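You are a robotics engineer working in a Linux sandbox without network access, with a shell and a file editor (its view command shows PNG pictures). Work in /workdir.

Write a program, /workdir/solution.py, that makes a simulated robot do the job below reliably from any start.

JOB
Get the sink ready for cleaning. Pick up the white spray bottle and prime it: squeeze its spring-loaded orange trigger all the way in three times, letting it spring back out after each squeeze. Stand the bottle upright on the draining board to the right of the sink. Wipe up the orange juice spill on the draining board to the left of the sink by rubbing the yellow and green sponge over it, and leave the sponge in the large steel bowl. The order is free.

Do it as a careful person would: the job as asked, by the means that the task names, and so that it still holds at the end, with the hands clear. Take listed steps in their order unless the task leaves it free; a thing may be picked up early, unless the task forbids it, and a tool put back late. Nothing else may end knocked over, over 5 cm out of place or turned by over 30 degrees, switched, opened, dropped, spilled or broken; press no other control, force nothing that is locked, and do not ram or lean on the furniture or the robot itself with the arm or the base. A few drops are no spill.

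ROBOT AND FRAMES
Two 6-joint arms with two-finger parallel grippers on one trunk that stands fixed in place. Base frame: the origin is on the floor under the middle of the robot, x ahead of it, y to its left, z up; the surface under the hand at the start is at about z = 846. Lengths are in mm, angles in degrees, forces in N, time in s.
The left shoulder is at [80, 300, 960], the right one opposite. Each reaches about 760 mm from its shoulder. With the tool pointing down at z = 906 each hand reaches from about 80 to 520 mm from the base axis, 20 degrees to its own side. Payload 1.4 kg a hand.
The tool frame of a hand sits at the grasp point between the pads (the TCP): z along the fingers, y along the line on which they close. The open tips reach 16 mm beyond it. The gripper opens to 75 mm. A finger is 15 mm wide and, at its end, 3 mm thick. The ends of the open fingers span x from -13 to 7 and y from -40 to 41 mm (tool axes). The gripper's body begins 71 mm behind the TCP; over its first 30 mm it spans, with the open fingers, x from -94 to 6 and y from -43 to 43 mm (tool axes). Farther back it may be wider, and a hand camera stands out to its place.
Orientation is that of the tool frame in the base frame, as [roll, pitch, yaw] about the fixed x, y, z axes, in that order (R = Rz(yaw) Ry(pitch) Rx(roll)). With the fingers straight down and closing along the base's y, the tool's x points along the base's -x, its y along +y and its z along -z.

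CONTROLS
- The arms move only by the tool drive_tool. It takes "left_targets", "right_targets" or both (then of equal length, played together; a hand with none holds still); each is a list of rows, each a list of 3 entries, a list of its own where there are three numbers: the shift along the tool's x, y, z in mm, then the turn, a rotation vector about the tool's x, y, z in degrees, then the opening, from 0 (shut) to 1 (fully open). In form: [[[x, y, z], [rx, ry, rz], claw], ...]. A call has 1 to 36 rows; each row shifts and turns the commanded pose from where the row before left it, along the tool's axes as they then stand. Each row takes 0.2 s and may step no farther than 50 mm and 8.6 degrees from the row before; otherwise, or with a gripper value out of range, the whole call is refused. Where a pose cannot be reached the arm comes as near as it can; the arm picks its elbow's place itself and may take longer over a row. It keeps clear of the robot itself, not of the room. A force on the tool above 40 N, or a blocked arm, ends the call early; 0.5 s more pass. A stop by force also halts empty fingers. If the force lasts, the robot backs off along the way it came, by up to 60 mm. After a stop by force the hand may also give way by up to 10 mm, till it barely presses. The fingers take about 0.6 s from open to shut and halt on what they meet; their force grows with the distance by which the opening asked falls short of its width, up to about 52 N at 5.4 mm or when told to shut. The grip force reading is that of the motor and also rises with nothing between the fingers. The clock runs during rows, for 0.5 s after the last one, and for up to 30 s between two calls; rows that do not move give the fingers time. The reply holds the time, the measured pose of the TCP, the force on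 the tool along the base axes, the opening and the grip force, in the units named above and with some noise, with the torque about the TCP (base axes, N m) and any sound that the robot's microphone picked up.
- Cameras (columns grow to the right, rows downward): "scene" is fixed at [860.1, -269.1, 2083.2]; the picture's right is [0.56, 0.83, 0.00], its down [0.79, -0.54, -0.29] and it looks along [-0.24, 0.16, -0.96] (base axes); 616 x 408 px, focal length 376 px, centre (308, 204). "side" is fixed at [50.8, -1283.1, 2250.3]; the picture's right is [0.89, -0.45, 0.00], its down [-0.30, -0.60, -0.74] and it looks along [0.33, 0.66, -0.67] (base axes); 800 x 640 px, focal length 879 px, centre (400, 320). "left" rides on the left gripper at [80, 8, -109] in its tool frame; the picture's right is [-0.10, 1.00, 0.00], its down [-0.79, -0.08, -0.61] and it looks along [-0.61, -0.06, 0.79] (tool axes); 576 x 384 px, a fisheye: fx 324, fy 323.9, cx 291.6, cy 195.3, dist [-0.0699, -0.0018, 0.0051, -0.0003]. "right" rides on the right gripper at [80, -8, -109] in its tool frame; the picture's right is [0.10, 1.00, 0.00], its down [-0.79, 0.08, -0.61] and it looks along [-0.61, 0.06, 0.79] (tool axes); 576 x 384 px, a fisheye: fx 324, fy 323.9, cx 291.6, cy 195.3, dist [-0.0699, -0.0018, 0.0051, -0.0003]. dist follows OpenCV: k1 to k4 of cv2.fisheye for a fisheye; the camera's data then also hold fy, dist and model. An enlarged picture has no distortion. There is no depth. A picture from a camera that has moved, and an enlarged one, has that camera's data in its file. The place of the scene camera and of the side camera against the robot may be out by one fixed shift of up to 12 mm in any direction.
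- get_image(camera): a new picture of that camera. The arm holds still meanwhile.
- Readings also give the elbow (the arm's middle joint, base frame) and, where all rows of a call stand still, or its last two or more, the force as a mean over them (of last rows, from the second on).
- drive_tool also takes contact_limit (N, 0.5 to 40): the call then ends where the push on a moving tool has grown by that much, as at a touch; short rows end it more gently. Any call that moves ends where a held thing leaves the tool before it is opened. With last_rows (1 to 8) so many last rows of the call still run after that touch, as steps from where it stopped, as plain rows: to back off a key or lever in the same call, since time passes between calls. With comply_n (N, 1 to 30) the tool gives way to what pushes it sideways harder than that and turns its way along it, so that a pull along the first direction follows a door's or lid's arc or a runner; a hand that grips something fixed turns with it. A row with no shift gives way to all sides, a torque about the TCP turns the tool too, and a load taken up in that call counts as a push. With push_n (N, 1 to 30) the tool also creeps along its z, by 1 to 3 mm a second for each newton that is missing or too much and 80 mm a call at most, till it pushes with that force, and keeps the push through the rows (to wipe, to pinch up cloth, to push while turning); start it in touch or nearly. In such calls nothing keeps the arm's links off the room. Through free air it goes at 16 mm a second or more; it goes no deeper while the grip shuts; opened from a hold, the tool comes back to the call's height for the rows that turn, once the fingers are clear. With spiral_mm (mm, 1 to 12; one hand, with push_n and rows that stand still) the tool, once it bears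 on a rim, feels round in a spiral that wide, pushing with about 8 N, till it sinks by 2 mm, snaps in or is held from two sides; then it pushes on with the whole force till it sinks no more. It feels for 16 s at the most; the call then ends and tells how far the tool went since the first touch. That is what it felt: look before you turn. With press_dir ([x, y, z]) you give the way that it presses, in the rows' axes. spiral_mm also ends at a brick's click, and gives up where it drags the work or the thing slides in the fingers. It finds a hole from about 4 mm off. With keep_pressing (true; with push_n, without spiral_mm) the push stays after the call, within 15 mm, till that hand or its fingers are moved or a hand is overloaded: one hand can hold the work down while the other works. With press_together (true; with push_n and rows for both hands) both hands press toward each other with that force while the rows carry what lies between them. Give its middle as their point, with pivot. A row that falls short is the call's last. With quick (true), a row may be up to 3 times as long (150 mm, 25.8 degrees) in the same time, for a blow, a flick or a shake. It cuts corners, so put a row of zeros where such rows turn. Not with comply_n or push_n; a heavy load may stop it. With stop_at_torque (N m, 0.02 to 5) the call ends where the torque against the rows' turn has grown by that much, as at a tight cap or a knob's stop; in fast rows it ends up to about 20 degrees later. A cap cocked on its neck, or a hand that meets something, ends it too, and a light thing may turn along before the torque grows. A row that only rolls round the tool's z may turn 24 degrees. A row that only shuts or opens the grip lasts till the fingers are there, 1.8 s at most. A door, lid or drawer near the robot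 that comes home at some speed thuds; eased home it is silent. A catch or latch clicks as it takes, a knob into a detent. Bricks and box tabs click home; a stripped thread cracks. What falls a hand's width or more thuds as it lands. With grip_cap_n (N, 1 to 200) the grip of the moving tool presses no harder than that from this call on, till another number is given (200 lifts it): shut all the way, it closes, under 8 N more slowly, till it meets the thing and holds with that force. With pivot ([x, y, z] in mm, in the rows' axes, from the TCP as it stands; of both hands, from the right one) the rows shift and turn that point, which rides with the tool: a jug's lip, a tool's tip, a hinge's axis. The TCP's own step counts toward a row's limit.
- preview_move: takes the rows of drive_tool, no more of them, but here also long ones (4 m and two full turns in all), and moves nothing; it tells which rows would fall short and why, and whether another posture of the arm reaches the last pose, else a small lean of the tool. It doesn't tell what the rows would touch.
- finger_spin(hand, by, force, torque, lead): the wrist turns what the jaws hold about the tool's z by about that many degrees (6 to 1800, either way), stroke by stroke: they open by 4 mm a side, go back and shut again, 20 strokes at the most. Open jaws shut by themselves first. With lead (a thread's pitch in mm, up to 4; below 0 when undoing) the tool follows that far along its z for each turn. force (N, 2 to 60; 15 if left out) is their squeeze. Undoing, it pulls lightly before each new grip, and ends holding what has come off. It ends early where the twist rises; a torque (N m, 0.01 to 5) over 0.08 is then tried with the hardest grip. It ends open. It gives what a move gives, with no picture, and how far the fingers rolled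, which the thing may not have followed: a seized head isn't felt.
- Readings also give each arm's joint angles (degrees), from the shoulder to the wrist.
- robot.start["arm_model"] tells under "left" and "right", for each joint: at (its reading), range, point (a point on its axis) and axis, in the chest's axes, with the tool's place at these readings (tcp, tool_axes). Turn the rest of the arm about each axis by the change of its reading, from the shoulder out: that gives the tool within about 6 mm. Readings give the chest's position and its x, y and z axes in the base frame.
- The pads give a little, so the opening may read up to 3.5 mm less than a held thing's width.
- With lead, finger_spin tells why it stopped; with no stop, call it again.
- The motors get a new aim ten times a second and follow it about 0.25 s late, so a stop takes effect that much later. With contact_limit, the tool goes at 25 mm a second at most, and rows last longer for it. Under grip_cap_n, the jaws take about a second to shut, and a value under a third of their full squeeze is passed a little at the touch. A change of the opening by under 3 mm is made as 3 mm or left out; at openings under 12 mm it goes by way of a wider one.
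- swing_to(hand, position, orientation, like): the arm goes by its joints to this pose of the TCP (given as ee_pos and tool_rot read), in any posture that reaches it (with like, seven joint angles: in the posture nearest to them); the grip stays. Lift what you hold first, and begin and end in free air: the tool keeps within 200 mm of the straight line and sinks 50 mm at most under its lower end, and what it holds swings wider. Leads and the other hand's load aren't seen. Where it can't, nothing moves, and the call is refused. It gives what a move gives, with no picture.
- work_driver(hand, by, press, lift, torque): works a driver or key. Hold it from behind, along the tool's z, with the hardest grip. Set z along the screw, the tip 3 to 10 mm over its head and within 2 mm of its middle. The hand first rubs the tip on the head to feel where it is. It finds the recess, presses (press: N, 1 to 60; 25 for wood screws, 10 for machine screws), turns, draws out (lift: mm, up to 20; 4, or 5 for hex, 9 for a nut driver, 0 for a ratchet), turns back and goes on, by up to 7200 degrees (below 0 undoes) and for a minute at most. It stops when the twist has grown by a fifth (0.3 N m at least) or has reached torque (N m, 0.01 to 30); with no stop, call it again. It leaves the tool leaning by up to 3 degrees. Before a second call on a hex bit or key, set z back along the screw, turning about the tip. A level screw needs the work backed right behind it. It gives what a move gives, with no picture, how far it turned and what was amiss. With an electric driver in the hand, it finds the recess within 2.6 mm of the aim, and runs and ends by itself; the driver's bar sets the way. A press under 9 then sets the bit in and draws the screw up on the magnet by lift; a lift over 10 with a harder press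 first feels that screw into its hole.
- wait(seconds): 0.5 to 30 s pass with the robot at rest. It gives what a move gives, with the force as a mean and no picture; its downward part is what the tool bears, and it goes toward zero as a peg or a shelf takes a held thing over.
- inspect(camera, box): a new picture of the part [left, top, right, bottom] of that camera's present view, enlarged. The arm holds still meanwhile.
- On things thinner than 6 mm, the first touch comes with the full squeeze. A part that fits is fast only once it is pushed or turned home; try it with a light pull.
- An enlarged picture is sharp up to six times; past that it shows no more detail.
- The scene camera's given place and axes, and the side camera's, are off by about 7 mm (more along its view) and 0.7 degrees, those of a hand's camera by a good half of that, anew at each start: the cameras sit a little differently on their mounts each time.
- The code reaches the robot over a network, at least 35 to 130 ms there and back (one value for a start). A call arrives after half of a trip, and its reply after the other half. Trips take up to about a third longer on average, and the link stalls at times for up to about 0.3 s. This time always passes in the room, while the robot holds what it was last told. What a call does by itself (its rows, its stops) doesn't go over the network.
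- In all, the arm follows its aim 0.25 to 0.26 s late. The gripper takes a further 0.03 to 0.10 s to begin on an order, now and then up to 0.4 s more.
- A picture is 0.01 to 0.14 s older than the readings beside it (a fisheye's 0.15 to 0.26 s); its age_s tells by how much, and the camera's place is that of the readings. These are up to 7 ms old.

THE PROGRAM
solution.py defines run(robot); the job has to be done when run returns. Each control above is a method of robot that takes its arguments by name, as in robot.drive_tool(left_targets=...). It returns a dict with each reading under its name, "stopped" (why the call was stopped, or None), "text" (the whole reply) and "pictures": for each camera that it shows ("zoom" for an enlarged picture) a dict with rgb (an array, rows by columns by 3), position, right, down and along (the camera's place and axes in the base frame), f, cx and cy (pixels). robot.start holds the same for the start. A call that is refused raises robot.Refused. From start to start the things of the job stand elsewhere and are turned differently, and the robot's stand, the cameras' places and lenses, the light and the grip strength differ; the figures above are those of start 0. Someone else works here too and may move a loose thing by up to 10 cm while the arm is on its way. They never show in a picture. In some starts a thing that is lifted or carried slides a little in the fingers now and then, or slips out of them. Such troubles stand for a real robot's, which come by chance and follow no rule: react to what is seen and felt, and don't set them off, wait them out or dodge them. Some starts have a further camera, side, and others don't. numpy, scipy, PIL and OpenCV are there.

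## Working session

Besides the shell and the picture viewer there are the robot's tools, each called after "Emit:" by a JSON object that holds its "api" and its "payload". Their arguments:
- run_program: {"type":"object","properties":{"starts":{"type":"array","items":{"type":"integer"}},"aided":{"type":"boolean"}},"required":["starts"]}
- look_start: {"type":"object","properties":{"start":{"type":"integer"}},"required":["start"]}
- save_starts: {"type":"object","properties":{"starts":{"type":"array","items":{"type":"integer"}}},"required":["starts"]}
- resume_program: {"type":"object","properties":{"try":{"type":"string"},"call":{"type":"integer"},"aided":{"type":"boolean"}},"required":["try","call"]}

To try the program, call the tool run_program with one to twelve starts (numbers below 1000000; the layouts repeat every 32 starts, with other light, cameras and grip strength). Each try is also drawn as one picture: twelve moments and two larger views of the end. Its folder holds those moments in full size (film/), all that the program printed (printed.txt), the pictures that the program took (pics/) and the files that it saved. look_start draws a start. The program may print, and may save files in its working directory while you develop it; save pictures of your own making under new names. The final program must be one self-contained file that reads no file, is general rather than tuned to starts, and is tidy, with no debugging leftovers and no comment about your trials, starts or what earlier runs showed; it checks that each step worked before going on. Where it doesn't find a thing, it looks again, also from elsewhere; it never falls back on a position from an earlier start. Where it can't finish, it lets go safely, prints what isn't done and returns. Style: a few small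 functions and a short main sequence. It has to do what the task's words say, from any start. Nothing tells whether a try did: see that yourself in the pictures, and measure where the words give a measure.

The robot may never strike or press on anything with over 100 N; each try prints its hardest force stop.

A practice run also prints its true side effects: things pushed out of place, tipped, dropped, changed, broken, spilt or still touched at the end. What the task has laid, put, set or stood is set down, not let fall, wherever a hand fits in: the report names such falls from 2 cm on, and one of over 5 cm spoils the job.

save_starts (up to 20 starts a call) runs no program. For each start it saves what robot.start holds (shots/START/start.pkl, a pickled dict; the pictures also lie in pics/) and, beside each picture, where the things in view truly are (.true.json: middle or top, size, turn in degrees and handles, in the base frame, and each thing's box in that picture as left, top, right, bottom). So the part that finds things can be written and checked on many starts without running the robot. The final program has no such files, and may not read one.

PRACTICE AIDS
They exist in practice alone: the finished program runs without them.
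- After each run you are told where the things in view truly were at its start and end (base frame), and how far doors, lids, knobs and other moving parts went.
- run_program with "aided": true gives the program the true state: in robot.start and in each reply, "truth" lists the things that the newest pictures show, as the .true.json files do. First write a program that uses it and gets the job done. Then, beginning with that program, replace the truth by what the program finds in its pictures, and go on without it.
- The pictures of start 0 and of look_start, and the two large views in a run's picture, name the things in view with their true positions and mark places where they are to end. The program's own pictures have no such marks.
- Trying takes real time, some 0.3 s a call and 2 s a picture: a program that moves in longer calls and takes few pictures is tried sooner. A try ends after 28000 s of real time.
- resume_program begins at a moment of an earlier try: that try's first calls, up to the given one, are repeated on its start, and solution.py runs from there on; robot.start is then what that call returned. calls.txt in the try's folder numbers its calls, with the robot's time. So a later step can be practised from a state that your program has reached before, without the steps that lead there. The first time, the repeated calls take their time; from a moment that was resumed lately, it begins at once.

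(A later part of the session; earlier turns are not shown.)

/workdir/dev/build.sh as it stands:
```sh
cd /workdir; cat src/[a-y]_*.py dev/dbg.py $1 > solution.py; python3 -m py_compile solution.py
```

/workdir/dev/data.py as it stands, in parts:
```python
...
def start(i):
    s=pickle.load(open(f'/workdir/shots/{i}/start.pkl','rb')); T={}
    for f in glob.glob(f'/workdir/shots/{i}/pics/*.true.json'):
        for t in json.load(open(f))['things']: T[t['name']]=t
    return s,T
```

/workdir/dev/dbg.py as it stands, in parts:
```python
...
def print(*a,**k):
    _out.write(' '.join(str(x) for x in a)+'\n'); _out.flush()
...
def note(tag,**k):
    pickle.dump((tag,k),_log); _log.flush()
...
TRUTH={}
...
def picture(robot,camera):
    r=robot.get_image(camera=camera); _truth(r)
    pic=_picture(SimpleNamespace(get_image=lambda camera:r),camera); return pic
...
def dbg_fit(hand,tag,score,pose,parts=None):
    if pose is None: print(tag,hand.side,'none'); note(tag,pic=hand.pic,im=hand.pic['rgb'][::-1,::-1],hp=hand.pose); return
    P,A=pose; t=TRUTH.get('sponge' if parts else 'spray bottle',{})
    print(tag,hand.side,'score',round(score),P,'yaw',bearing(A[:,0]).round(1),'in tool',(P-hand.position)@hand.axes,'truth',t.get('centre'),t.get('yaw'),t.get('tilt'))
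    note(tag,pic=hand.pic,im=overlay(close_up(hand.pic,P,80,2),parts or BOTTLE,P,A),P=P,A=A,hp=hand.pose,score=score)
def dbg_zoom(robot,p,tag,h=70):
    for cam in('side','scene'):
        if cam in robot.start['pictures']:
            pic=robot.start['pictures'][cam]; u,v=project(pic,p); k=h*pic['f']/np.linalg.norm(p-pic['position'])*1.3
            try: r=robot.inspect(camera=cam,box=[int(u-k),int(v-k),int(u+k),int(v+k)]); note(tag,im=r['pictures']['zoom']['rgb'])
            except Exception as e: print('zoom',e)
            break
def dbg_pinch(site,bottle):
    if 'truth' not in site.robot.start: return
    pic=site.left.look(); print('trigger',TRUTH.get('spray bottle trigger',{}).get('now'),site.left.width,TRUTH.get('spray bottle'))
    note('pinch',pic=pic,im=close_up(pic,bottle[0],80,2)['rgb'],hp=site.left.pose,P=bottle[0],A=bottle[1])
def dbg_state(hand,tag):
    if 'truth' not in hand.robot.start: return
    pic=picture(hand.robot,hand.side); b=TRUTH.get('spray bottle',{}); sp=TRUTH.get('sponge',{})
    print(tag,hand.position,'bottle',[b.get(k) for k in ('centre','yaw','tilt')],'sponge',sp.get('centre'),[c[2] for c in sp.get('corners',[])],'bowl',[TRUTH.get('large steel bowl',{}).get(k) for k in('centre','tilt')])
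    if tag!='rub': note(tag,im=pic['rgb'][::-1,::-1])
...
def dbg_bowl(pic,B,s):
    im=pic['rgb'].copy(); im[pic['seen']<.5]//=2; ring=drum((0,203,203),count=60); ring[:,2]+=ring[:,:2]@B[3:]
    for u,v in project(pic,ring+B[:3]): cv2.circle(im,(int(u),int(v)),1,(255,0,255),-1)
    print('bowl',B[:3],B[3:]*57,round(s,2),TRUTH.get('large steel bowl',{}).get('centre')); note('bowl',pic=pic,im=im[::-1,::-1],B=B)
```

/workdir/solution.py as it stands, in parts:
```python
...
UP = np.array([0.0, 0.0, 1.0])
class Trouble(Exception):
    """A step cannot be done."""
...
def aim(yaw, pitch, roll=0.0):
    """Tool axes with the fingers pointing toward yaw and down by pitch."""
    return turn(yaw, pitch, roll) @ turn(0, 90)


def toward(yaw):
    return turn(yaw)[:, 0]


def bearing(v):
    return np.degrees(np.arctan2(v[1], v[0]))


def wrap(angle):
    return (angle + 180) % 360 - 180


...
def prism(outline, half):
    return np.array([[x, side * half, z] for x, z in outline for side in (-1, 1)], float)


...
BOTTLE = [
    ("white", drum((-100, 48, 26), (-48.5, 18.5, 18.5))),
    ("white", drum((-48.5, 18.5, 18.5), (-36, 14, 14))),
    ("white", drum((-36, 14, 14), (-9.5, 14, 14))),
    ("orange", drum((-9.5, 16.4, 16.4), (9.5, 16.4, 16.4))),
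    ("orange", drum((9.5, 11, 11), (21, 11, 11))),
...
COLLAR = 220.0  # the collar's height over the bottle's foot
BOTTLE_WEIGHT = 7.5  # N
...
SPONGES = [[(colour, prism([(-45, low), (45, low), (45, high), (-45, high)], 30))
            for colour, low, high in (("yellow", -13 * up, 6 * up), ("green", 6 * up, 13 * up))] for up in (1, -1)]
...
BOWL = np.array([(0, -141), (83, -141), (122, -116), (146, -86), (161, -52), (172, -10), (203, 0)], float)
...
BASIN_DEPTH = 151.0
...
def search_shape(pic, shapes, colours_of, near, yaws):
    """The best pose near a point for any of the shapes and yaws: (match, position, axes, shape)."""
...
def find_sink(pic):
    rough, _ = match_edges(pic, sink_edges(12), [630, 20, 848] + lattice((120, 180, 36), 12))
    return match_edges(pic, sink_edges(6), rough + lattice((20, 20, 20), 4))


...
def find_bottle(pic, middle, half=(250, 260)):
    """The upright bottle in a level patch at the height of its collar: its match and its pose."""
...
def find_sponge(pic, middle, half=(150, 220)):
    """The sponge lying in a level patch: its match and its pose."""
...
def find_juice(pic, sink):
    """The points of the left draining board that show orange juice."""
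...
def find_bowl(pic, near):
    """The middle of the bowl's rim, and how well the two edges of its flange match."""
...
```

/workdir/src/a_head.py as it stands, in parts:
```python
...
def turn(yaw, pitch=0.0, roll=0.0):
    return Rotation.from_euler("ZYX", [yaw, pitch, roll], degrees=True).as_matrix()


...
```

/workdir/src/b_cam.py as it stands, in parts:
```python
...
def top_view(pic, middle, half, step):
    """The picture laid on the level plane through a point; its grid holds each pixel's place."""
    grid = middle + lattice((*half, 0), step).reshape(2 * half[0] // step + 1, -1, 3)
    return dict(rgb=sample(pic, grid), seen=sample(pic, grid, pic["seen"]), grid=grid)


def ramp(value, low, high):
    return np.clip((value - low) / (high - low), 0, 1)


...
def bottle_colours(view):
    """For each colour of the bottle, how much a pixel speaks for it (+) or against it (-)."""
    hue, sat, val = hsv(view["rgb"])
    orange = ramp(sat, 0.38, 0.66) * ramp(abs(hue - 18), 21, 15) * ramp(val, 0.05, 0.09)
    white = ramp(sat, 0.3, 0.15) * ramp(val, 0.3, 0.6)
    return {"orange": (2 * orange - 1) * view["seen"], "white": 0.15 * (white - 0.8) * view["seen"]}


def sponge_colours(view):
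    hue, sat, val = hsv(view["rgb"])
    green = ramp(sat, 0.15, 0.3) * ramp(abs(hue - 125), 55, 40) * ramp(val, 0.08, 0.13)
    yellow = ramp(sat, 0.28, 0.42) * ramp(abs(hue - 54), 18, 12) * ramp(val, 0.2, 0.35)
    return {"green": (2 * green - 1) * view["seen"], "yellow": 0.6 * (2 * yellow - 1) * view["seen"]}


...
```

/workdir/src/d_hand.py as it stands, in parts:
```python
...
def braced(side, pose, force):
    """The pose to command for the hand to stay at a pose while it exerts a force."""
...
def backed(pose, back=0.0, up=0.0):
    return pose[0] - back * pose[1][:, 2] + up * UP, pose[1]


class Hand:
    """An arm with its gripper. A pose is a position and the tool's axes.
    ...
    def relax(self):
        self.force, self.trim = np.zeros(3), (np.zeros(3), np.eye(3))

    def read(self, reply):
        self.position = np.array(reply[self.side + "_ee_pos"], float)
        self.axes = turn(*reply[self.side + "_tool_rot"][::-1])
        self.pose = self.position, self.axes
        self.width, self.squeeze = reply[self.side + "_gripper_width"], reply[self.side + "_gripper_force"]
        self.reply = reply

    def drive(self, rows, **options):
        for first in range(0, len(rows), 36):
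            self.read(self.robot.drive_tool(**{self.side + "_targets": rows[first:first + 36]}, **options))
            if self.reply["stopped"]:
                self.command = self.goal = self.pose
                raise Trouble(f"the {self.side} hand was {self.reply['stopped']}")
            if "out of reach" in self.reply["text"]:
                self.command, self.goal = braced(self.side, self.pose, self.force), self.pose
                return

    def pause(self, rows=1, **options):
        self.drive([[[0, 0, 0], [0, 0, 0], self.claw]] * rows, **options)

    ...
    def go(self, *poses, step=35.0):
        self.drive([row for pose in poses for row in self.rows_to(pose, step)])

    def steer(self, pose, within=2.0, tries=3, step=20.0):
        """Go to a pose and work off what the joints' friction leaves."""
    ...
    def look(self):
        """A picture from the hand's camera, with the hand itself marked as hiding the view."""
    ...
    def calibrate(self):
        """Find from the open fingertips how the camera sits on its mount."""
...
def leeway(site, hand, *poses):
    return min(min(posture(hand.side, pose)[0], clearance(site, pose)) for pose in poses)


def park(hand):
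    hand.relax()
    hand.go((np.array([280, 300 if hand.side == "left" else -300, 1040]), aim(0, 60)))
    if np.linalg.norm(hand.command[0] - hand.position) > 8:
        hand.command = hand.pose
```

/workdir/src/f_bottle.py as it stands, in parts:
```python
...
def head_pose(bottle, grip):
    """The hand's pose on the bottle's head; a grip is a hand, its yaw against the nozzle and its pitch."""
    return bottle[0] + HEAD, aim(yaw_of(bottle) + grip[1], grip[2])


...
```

```bash
cd /workdir && cat > /tmp/a2.py <<'E'
import sys,glob; sys.path.insert(0,'dev')
exec(''.join(open(f).read() for f in sorted(glob.glob('src/[a-f]_*.py'))))
np.set_printoptions(precision=0,suppress=True,linewidth=170)
def best(site,bottle,pitches,skews):
    out=[]
    for hand,end,pitch,skew in itertools.product((site.right,site.left),(0,180),pitches,skews):
        pose=head_pose(bottle,(hand,end+skew,pitch))
        out.append(leeway(site,hand,pose,backed(pose,80),backed(pose,0,40)))
    return max(out)
for S in ((655,50),(605,0),(655,-50)):
  site=SimpleNamespace(sink=np.r_[S,848.],bowl=np.r_[S,848.]+[70,421,144],right=SimpleNamespace(side='right'),left=SimpleNamespace(side='left'))
  for pitches,skews in (((45,35,22,15),(0,-12,12,-24,24)),((45,35,22,15,8),(0,-12,12,-24,24,-32,32))):
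    print(S,pitches,'share of yaws with spare>0 (min spare)')
    for x in (-150,-100,0,40,80,120):
        row=[]
        for y in (-140,-70,0,70,140):
            v=[best(site,(site.sink+[x,y,69],turn(a)),pitches,skews) for a in range(0,180,15)]
            row.append(f"{np.mean(np.array(v)>0):.2f}({min(v):4.0f})")
        print(' ',x,*row)
E
python3 /tmp/a2.py
```

```text
(655, 50) (45, 35, 22, 15) share of yaws with spare>0 (min spare)
  -150 1.00(  47) 1.00(  44) 1.00(  44) 1.00(  44) 1.00(  42)
  -100 1.00(  38) 1.00(  39) 1.00(  34) 1.00(  41) 1.00(  27)
  0 1.00(  17) 1.00(  20) 1.00(  17) 1.00(   3) 0.92( -12)
  40 0.83( -17) 0.92(  -9) 0.83(  -4) 0.75( -31) 0.67( -24)
  80 0.58( -52) 0.50( -47) 0.50( -42) 0.67( -65) 0.50( -56)
  120 0.00( -88) 0.00( -85) 0.00( -80) 0.33(-100) 0.42( -90)
(655, 50) (45, 35, 22, 15, 8) share of yaws with spare>0 (min spare)
  -150 1.00(  56) 1.00(  50) 1.00(  52) 1.00(  45) 1.00(  45)
  -100 1.00(  45) 1.00(  47) 1.00(  44) 1.00(  45) 1.00(  28)
  0 1.00(  23) 1.00(  28) 1.00(  28) 1.00(  12) 0.92(  -9)
  40 1.00(   7) 1.00(  12) 1.00(  12) 0.92(  -6) 0.83( -11)
  80 0.75( -28) 0.83( -12) 0.75( -11) 0.83( -39) 0.67( -17)
  120 0.58( -63) 0.00( -50) 0.00( -47) 0.58( -73) 0.50( -44)
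(605, 0) (45, 35, 22, 15) share of yaws with spare>0 (min spare)
  -150 1.00(  47) 1.00(  50) 1.00(  48) 1.00(  50) 1.00(  47)
  -100 1.00(  45) 1.00(  46) 1.00(  45) 1.00(  46) 1.00(  45)
  0 1.00(  23) 1.00(  28) 1.00(  27) 1.00(  28) 1.00(  10)
  40 1.00(   1) 1.00(  20) 1.00(  22) 1.00(  11) 0.83( -16)
  80 0.92( -32) 0.92(  -0) 0.92(  -4) 0.83(  -9) 0.67( -32)
  120 0.75( -66) 0.67( -36) 0.75( -41) 0.58( -36) 0.50( -66)
(605, 0) (45, 35, 22, 15, 8) share of yaws with spare>0 (min spare)
  -150 1.00(  50) 1.00(  56) 1.00(  54) 1.00(  56) 1.00(  50)
  -100 1.00(  45) 1.00(  54) 1.00(  50) 1.00(  54) 1.00(  45)
  0 1.00(  28) 1.00(  38) 1.00(  36) 1.00(  38) 1.00(  13)
  40 1.00(  12) 1.00(  28) 1.00(  28) 1.00(  25) 0.92(  -3)
  80 0.92(  -1) 1.00(  12) 1.00(  13) 1.00(   7) 0.67( -17)
  120 0.92( -21) 0.83( -10) 0.92(  -7) 0.75( -10) 0.58( -21)
(655, -50) (45, 35, 22, 15) share of yaws with spare>0 (min spare)
  -150 1.00(  42) 1.00(  44) 1.00(  44) 1.00(  44) 1.00(  47)
  -100 1.00(  27) 1.00(  41) 1.00(  34) 1.00(  39) 1.00(  38)
  0 1.00(   1) 1.00(   3) 1.00(  17) 1.00(  19) 0.92(  -5)
  40 0.83( -24) 0.83( -31) 0.83(  -4) 0.92(  -9) 0.58( -17)
  80 0.75( -56) 0.75( -65) 0.50( -42) 0.50( -47) 0.42( -52)
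  120 0.50( -90) 0.33(-100) 0.00( -80) 0.00( -85) 0.00( -88)
(655, -50) (45, 35, 22, 15, 8) share of yaws with spare>0 (min spare)
  -150 1.00(  45) 1.00(  45) 1.00(  52) 1.00(  50) 1.00(  56)
  -100 1.00(  28) 1.00(  45) 1.00(  44) 1.00(  47) 1.00(  45)
  0 1.00(  12) 1.00(  12) 1.00(  28) 1.00(  28) 1.00(   5)
  40 1.00(   7) 0.92(  -1) 1.00(  12) 1.00(  12) 0.75( -10)
  80 0.92(  -8) 0.92( -39) 0.75( -11) 0.83( -19) 0.58( -28)
  120 0.67( -44) 0.58( -73) 0.00( -47) 0.00( -50) 0.42( -63)
```

```bash
cd /workdir && python3 - <<'E'
s=open('src/b_cam.py').read()
s=s.replace('''    """For each colour of the bottle, how much a pixel speaks for it (+) or against it (-)."""
''','''    """For each telling colour of a thing, how much a pixel speaks for it (+) or against it (-)."""
''')
s=s.replace('''    white = ramp(sat, 0.3, 0.15) * ramp(val, 0.3, 0.6)
    return {"orange": (2 * orange - 1) * view["seen"], "white": 0.15 * (white - 0.8) * view["seen"]}
''','''    return {"orange": (2 * orange - 1) * view["seen"]}
''')
open('src/b_cam.py','w').write(s)

s=open('src/d_hand.py').read()
s=s.replace('''            if "out of reach" in self.reply["text"]:
                self.command, self.goal = braced(self.side, self.pose, self.force), self.pose
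                return
''','''            if "out of reach" in self.reply["text"]:
                self.command, self.goal = braced(self.side, self.pose, self.force), self.pose
                if self.force.any():
                    raise Trouble(f"the {self.side} hand does not reach far enough")
                return
''')
s=s[:s.index('def park(hand):')]+'''def park(hand):
    hand.go((np.array([280, 300 if hand.side == "left" else -300, 1040]), aim(0, 60)))
    if np.linalg.norm(hand.command[0] - hand.position) > 8:
        hand.command = hand.pose


def set_down(hand):
    """Lower the hand till what it holds rests on something, give up the weight and open."""
    for _ in range(12):
        height = hand.position[2]
        hand.go(backed(hand.goal, 0, -25), step=8)
        if height - hand.position[2] < 8:
            break
    hand.relax()
    hand.go((hand.position - 2 * UP, hand.goal[1]), step=8)
    dbg_state(hand, "stood")
    hand.grip(1)


def withdraw(hand):
    hand.relax()
    hand.held = []
    hand.go(backed(hand.goal, 80), step=25)
    hand.go(backed(hand.goal, 0, 80))
    park(hand)


def let_go(hand):
    """Set down whatever a hand still holds and take the hand away."""
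    hand.pause()
    hand.goal = hand.pose
    if hand.claw < 1 and hand.width > 12 and hand.squeeze > 2:
        set_down(hand)
    else:
        hand.command = hand.pose
        hand.grip(1)
    if hand.position[0] > 300:
        withdraw(hand)
'''
open('src/d_hand.py','w').write(s)
E
cat > src/f_bottle.py <<'E'


# ---------------------------------------------------------------- the bottle

HEAD = np.array([0.0, 0.0, 36.0])  # where the holding hand grips, in the bottle's axes
PINCH = np.array([16.0, 4.0, -19.0])  # where the other hand closes on trigger and collar
SPRAY_YAW = 36.0  # where the nozzle points while priming: across the basin, away from both arms
SQUEEZES = 3


def yaw_of(pose):
    return bearing(pose[1][:, 0])


def head_pose(bottle, grip):
    """The hand's pose on the bottle's head; a grip is a hand, its yaw against the nozzle and its pitch."""
    return bottle[0] + HEAD, aim(yaw_of(bottle) + grip[1], grip[2])


def pinch_pose(bottle):
    return bottle[0] + turn(yaw_of(bottle)) @ PINCH, aim(yaw_of(bottle) - 90, 6)


def survey_bottle(site):
    """Look from one place after another till the bottle is found, in the basin or on the right draining board."""
    basin, board = (0, 0, COLLAR - BASIN_DEPTH), (0, -370, COLLAR)
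    views = [(site.right, (-200, -130, 200), aim(32, 56), basin), (site.left, (-200, 110, 220), aim(-28, 56), basin),
             (site.right, (-290, -260, 280), aim(-25, 48), board)]
    for hand, place, axes, middle in views[::-1] if site.squeezes == SQUEEZES else views:
        hand.go((site.sink + place, axes))
        score, bottle = find_bottle(hand.look(), site.sink + middle)
        dbg_fit(hand, "survey", score, bottle)
        if score > 300:
            return bottle
        park(hand)
    raise Trouble("no upright bottle is seen")


def sight_bottle(hand, bottle, within=45):
    """The bottle's pose as this hand sees it now."""
    score, position, axes, _ = search_shape(hand.look(), [BOTTLE], bottle_colours, bottle[0], yaw_of(bottle) + np.array([-12, 0, 12]))
    dbg_fit(hand, "sight", score, (position, axes))
    if score < 150 or np.linalg.norm(position - bottle[0]) > within:
        raise Trouble("the bottle is not where it was")
    return position, axes


def stage_pose(site, grip, yaw):
    """The hand's pose with the bottle standing in the near part of the basin, its nozzle toward yaw."""
    return head_pose((site.sink + [-95, -60, COLLAR - BASIN_DEPTH], turn(yaw)), (grip[0], 180 * round(grip[1] / 180), grip[2]))


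def way_out(site, pitch):
    """The right hand's poses from priming, over the basin's edge, to above the right draining board."""
    return [head_pose((site.sink + [x, y, COLLAR + lift], turn(yaw)), (site.right, 0, pitch)) for x, y, lift, yaw in (
        (-115, -105, -80, SPRAY_YAW), (-115, -105, 40, 28), (-80, -380, 40, 0))]


def can_prime(site, grip):
    return grip[0] is site.right and abs(grip[1]) < 90 and grip[2] > 20 and leeway(site, site.right, *way_out(site, grip[2])) > 12


def plan_grip(site, bottle):
    """The grip from which the nozzle can be turned closest to the priming direction, that yaw and the room to spare."""
    plans = []
    for hand, end, pitch in itertools.product((site.right, site.left), (0, 180), (40, 35, 30, 22, 15, 8)):
        def room(pose):
            return leeway(site, hand, pose, backed(pose, 80), backed(pose, 0, 40))

        off = min(range(-180, 180, 6), key=lambda yaw: abs(yaw) + 50 * max(0, 12 - room(stage_pose(site, (hand, end, pitch), SPRAY_YAW + yaw))))
        for skew in (0, -12, 12, -22, 22, -30, 30):
            grip = hand, end + skew, pitch
            spare = room(head_pose(bottle, grip))
            cost = abs(off) + 100 * (not can_prime(site, grip)) + 0.02 * skew**2 - 0.4 * pitch - 0.3 * min(spare, 25) + 30 * max(0, 8 - spare)
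            plans.append((cost, grip, SPRAY_YAW + off, spare))
    return min(plans, key=lambda plan: plan[0])[1:]


def approach_bottle(site, bottle):
    """Bring a hand before the head, planning anew from what it sees there."""
    grip, yaw, spare = plan_grip(site, bottle)
    for _ in range(3):
        hand, end = grip[0], grip[1]
        print("plan", hand.side, grip[1:], yaw, spare)
        park(site.left if hand is site.right else site.right)
        hand.go(backed(head_pose(bottle, grip), 130, 50))
        hand.go(backed(head_pose(bottle, grip), 130))
        bottle = sight_bottle(hand, bottle, 140)
        grip, yaw, spare = plan_grip(site, bottle)
        if grip[0] is hand and abs(grip[1] - end) < 90:
            break
        withdraw(hand)
    print("plan", grip[0].side, grip[1:], yaw, spare)
    if spare < -10 or grip[0] is not hand:
        raise Trouble("the bottle is out of reach")
    return bottle, grip, yaw


def take_bottle(bottle, grip):
    """Close a hand on the flat sides of the head."""
    hand = grip[0]
    for back in (85, 40):
        hand.steer(backed(head_pose(bottle, grip), back), within=5, tries=2)
        bottle = sight_bottle(hand, bottle, 30)
    hand.steer(head_pose(bottle, grip), within=4, tries=2)
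    hand.steer(head_pose(sight_bottle(hand, bottle, 20), grip), tries=2)
    hand.grip(0, 12)
    if not 18 < hand.grip(0) < 29:
        hand.grip(1)
        raise Trouble("the fingers did not close on the bottle's head")


def lift_bottle(hand, pose):
    """Take up the bottle's weight and carry it to a pose, coming from above."""
    raised = backed(hand.goal, 0, 35)
    hand.force = BOTTLE_WEIGHT * UP
    hand.go(hand.goal, raised, backed(pose, 0, max(15, raised[0][2] - pose[0][2])), pose, step=20)


def prime(site):
    """Squeeze the trigger against the collar with the left hand, and let it spring back each time."""
    hand, bottle = site.left, (site.right.position - HEAD, turn(SPRAY_YAW))
    hand.go(backed(pinch_pose(bottle), 110, 80), backed(pinch_pose(bottle), 110, 10))
    for back, within in ((55, 70), (25, 25), (0, 20)):
        bottle = sight_bottle(hand, bottle, within)
        hand.steer(backed(pinch_pose(bottle), back), within=3)
    dbg_pinch(site, bottle)
    while site.squeezes < SQUEEZES:
        width = hand.grip(0, 35)
        full = "click" in hand.reply["text"] or 41 < width < 52
        dbg_pinch(site, bottle)
        hand.grip(1)
        hand.pause(2)
        if not full:
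            raise Trouble("the trigger did not go all the way in")
        site.squeezes += 1
    withdraw(hand)


def bottle_move(site):
    """One move with the bottle: turn it in the basin, or prime it and stand it on the board. True if it is there."""
    bottle = survey_bottle(site)
    off = bottle[0] - site.sink - [0, -385, COLLAR]
    if site.squeezes == SQUEEZES and np.all(abs(off) < [160, 110, 50]):
        return True
    bottle, grip, yaw = approach_bottle(site, bottle)
    hand = grip[0]
    take_bottle(bottle, grip)
    if can_prime(site, grip):
        spraying, *way = way_out(site, grip[2])
        lift_bottle(hand, spraying)
        dbg_state(hand, "lifted")
        if site.squeezes < SQUEEZES:
            prime(site)
        hand.go(*way, step=20)
    else:
        lift_bottle(hand, backed(stage_pose(site, grip, yaw), 0, 25))
    dbg_state(hand, "over")
    set_down(hand)
    withdraw(hand)
    return False
E
cat > src/g_sponge.py <<'E'


# ---------------------------------------------------------------- the sponge

SPONGE_GRIP = np.array([-10.0, 0.0, 11.0])  # where the hand grips, from the sponge's middle (x: away from the wrist)
SPONGE_BOX = prism([(-45, -13), (45, -13), (45, 13), (-45, 13)], 28)


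def board_views(site, *places):
    """Pictures of the left draining board from places along its front."""
    for y in places:
        site.left.go((site.sink + [-240, y, 150], aim(5, 76)))
        yield site.left.look()


def bowl_views(site):
    """Pictures of the bowl, looking past whatever the hand holds."""
    hand = site.left
    for place, yaw in (((-260, 400, 320), 3), ((-240, 330, 300), 14)):
        hand.go((site.sink + place, aim(yaw + 28 * len(hand.held), 48)))
        yield hand.look()


def survey_bowl(site):
    for pic in bowl_views(site):
        found, score = find_bowl(pic, site.bowl)
        dbg_bowl(pic, found, score)
        if score > 0.36:
            lean = Rotation.from_rotvec([-found[4], found[3], 0])
            site.bowl = site.left.position + lean.apply(found[:3] - site.left.position)
            print("levelled", site.bowl)
            return
    raise Trouble("the bowl is not seen")


def survey_sponge(site):
    for pic in board_views(site, 430, 310, 500):
        score, sponge = find_sponge(pic, site.sink + [-150, 400, 26])
        dbg_fit(site.left, "sponge", score, sponge, SPONGES[0])
        if score > 1000:
            return sponge
    raise Trouble("the sponge is not seen on the draining board")


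def survey_juice(site):
    return np.vstack([find_juice(pic, site.sink) for pic in board_views(site, 300, 440)])


def sponge_pose(sponge, yaw, pitch):
    """The hand's pose across the sponge, from that end which is nearer to a yaw."""
    yaw += wrap(2 * (yaw_of(sponge) - yaw)) / 2
    return sponge[0] + turn(yaw) @ SPONGE_GRIP, aim(yaw, pitch)


def take_sponge(site, sponge):
    """Take the sponge by its long sides; gives the hand's pitch and height there."""
    hand = site.left

    def merit(way):
        pose = sponge_pose(sponge, *way)
        return min(leeway(site, hand, pose, backed(pose, 40), backed(pose, 70, 15)), 15) - 0.3 * abs(way[1] - 54)

    way = max(itertools.product(yaw_of(sponge) + np.array([0, 180]), range(48, 85, 6)), key=merit)
    print("sponge way", way, merit(way))
    pose = sponge_pose(sponge, *way)
    hand.go(backed(pose, 90, 90), backed(pose, 70, 15))
    for back in (35, 0):
        score, position, axes, parts = search_shape(hand.look(), SPONGES, sponge_colours, sponge[0], yaw_of(sponge) + np.array([-12, 0, 12]))
        dbg_fit(hand, "sponge", score, (position, axes), parts)
        if score < 1000 or np.linalg.norm(position - sponge[0]) > 45:
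            raise Trouble("the sponge is not where it was")
        sponge = position, axes
        hand.steer(backed(sponge_pose(sponge, *way), back), within=2.5, step=12)
    hand.grip(0.38)
    if hand.squeeze < 2.5:
        raise Trouble("the fingers did not close on the sponge")
    hand.held = [(1.12 * SPONGE_BOX - SPONGE_GRIP) @ aim(0, way[1])]
    dbg_state(hand, "gripped")
    height = hand.position[2]
    hand.go(backed(hand.goal, 0, 20), backed(hand.goal, 50, 60), step=20)
    return way[1], height


def rub(site, juice, pitch, height):
    """Press the sponge on the board and rub it to and fro over the juice."""
    hand = site.left
    low, high = juice.min(0), juice.max(0)
    middle, reach = (low + high) / 2, np.maximum((high - low) / 2, 25)
    spots = [np.r_[middle[:2] + [x * (reach[0] - 10), y * reach[1]], height]
             for x, y in ((-1, -1), (-1, 1), (0, -1), (0, 1), (1, -1), (1, 1), (0, -1), (0, 1), (-1, -1), (-1, 1))]

    def strokes(yaw):
        return [(spot + toward(yaw) * SPONGE_GRIP[0], aim(yaw, pitch)) for spot in spots]

    yaw = max(range(-60, 61, 10), key=lambda yaw: leeway(site, hand, *strokes(yaw)))
    poses = strokes(yaw)
    print("rub", yaw, leeway(site, hand, *poses))
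    hand.go(backed(poses[0], 50, 60), backed(poses[0], 20, 20))
    hand.go(poses[0], step=8)
    hand.force = -6 * UP
    hand.go(*poses, step=18)
    dbg_state(hand, "rub")
    hand.relax()
    hand.go(poses[-1], backed(poses[-1], 20, 20), backed(poses[-1], 50, 60), step=20)


def plan_drop(site):
    """The poses on the way into the bowl; at the last the sponge touches it and lies as low as may be."""
    hand = site.left
    radial = bearing(site.bowl - [60, 300, 0])
    touching = np.vstack([hand.held[0], prism([(7, 12), (-5, 15)], 40)])
    plans = []
    for yaw, pitch, roll, out in itertools.product(range(-40, 21, 10), range(30, 56, 5), range(-80, 81, 20), (-50, -25, 0, 25)):
        axes, spot = aim(radial + yaw, pitch, roll), out * toward(radial)
        points = spot + touching @ axes.T
        spot[2] = (np.interp(np.hypot(points[:, 0], points[:, 1]), *BOWL.T) - points[:, 2]).max()
        pose = site.bowl + spot, axes
        way = [backed(pose, 100, 130), backed(pose, 40, 50), pose]
        sag = (spot + axes @ hand.held[0].mean(0))[2] - BOWL[0][1] - 13
        if sag < 45:
            plans.append((min(leeway(site, hand, *way), 15) - 0.5 * sag, way, (yaw, pitch, roll, out, sag)))
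    print("drop", max(plans, key=lambda plan: plan[0])[::2])
    return max(plans, key=lambda plan: plan[0])[1]


def lay_sponge(site):
    hand = site.left
    survey_bowl(site)
    high, near, down = plan_drop(site)
    hand.go(high)
    hand.steer(near, within=5)
    hand.go(backed(down, 0, -25), step=8)
    hand.go(hand.pose)
    dbg_state(hand, "down")
    hand.grip(1)
    hand.held = []
    dbg_state(hand, "open")
    hand.go(near, high, step=20)
    hand.relax()


def sponge_in_bowl(site):
    for pic in bowl_views(site):
        top = top_view(pic, site.bowl + (BOWL[0][1] + 26) * UP, (130, 130), 2)
        area = 4 * np.sum(np.maximum(*sponge_colours(top).values()) > 0.3)
        print("inbowl", area); note("inbowl", pic=pic, im=top["rgb"][::-1, ::-1])
        if area > 1500:
            return True
    return False


def sponge_move(site):
    """Wipe the spill and lay the sponge in the bowl. True if both is done."""
    if site.wiped and sponge_in_bowl(site):
        return True
    grip = take_sponge(site, survey_sponge(site))
    for rounds in range(5):
        juice = survey_juice(site)
        site.wiped = site.wiped or rounds > 0 and len(juice) < 5
        if site.wiped:
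            break
        rub(site, juice, *grip)
    lay_sponge(site)
    return False
E
cat > src/h_main.py <<'E'


# ---------------------------------------------------------------- the job

def set_up(robot):
    """Take the hands out of the way, and place the sink and the bowl."""
    site = SimpleNamespace(left=Hand(robot, "left"), right=Hand(robot, "right"), squeezes=0, wiped=False)
    top = (site.left.position[2] + site.right.position[2]) / 2 - 37
    for hand in (site.left, site.right):
        hand.go((hand.position + [-60, 0, 25], hand.axes))
        park(hand)
        hand.calibrate()
    sinks = [find_sink(picture(robot, camera)) for camera in ("scene", "side") if camera in robot.start["pictures"]]
    print("sink", sinks, TRUTH.get("right draining board"), "lens", site.left.lens_error, site.right.lens_error)
    best = max(score for _, score in sinks)
    site.sink = np.r_[np.mean([sink[:2] for sink, score in sinks if score > best - 0.15], 0), top]
    site.bowl = site.sink + [50, 400, 144]
    survey_bowl(site)
    park(site.left)
    return site


def keep_at(site, move, tries):
    """Repeat a move till it finds its work done; after any trouble, let go and look afresh."""
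    for _ in range(tries):
        try:
            if move(site):
                return True
        except Trouble as trouble:
            print("TROUBLE", trouble)
            dbg_zoom(site.left.robot, site.sink, "trouble", 400)
            for hand in (site.left, site.right):
                let_go(hand)
    return False


def run(robot):
    site = set_up(robot)
    for move, tries in ((bottle_move, 8), (sponge_move, 5)):
        print("RESULT", move.__name__, keep_at(site, move, tries))
        for hand in (site.left, site.right):
            park(hand)
E
sed -i 's/site\.robot/site.left.robot/' dev/dbg.py
cat > dev/s.sh <<'E'
# summary of the last batch (or the given glob)
cd /workdir; g=${1:-$(ls runs | tail -1 | cut -d_ -f1)}
for d in runs/$g*; do echo "== $d"; grep -E "${2:-TROUBLE|RESULT|stopped|out of reach|^plan|^survey|^trigger [1-9]|^bowl|^juice|^drop|^rub [0-9-]|^open|^stood|thud|way|^inbowl}" $d/dbg.txt | sed -E "s/np.float64//g; s/\{'name.*//; s/([0-9]\.[0-9]{1})[0-9]+/\1/g; s/^  (. t[0-9.]+).*\]  *(\{.*\})? *\[/  \1 [/; s/in tool \[[^]]*\]//; s/\.0([],  ])/\1/g; s/  +/ /g; s/; the commanded.*//" | cut -c1-${3:-130}; done
E
sh dev/build.sh && wc -l solution.py
```

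```text
980 solution.py
```

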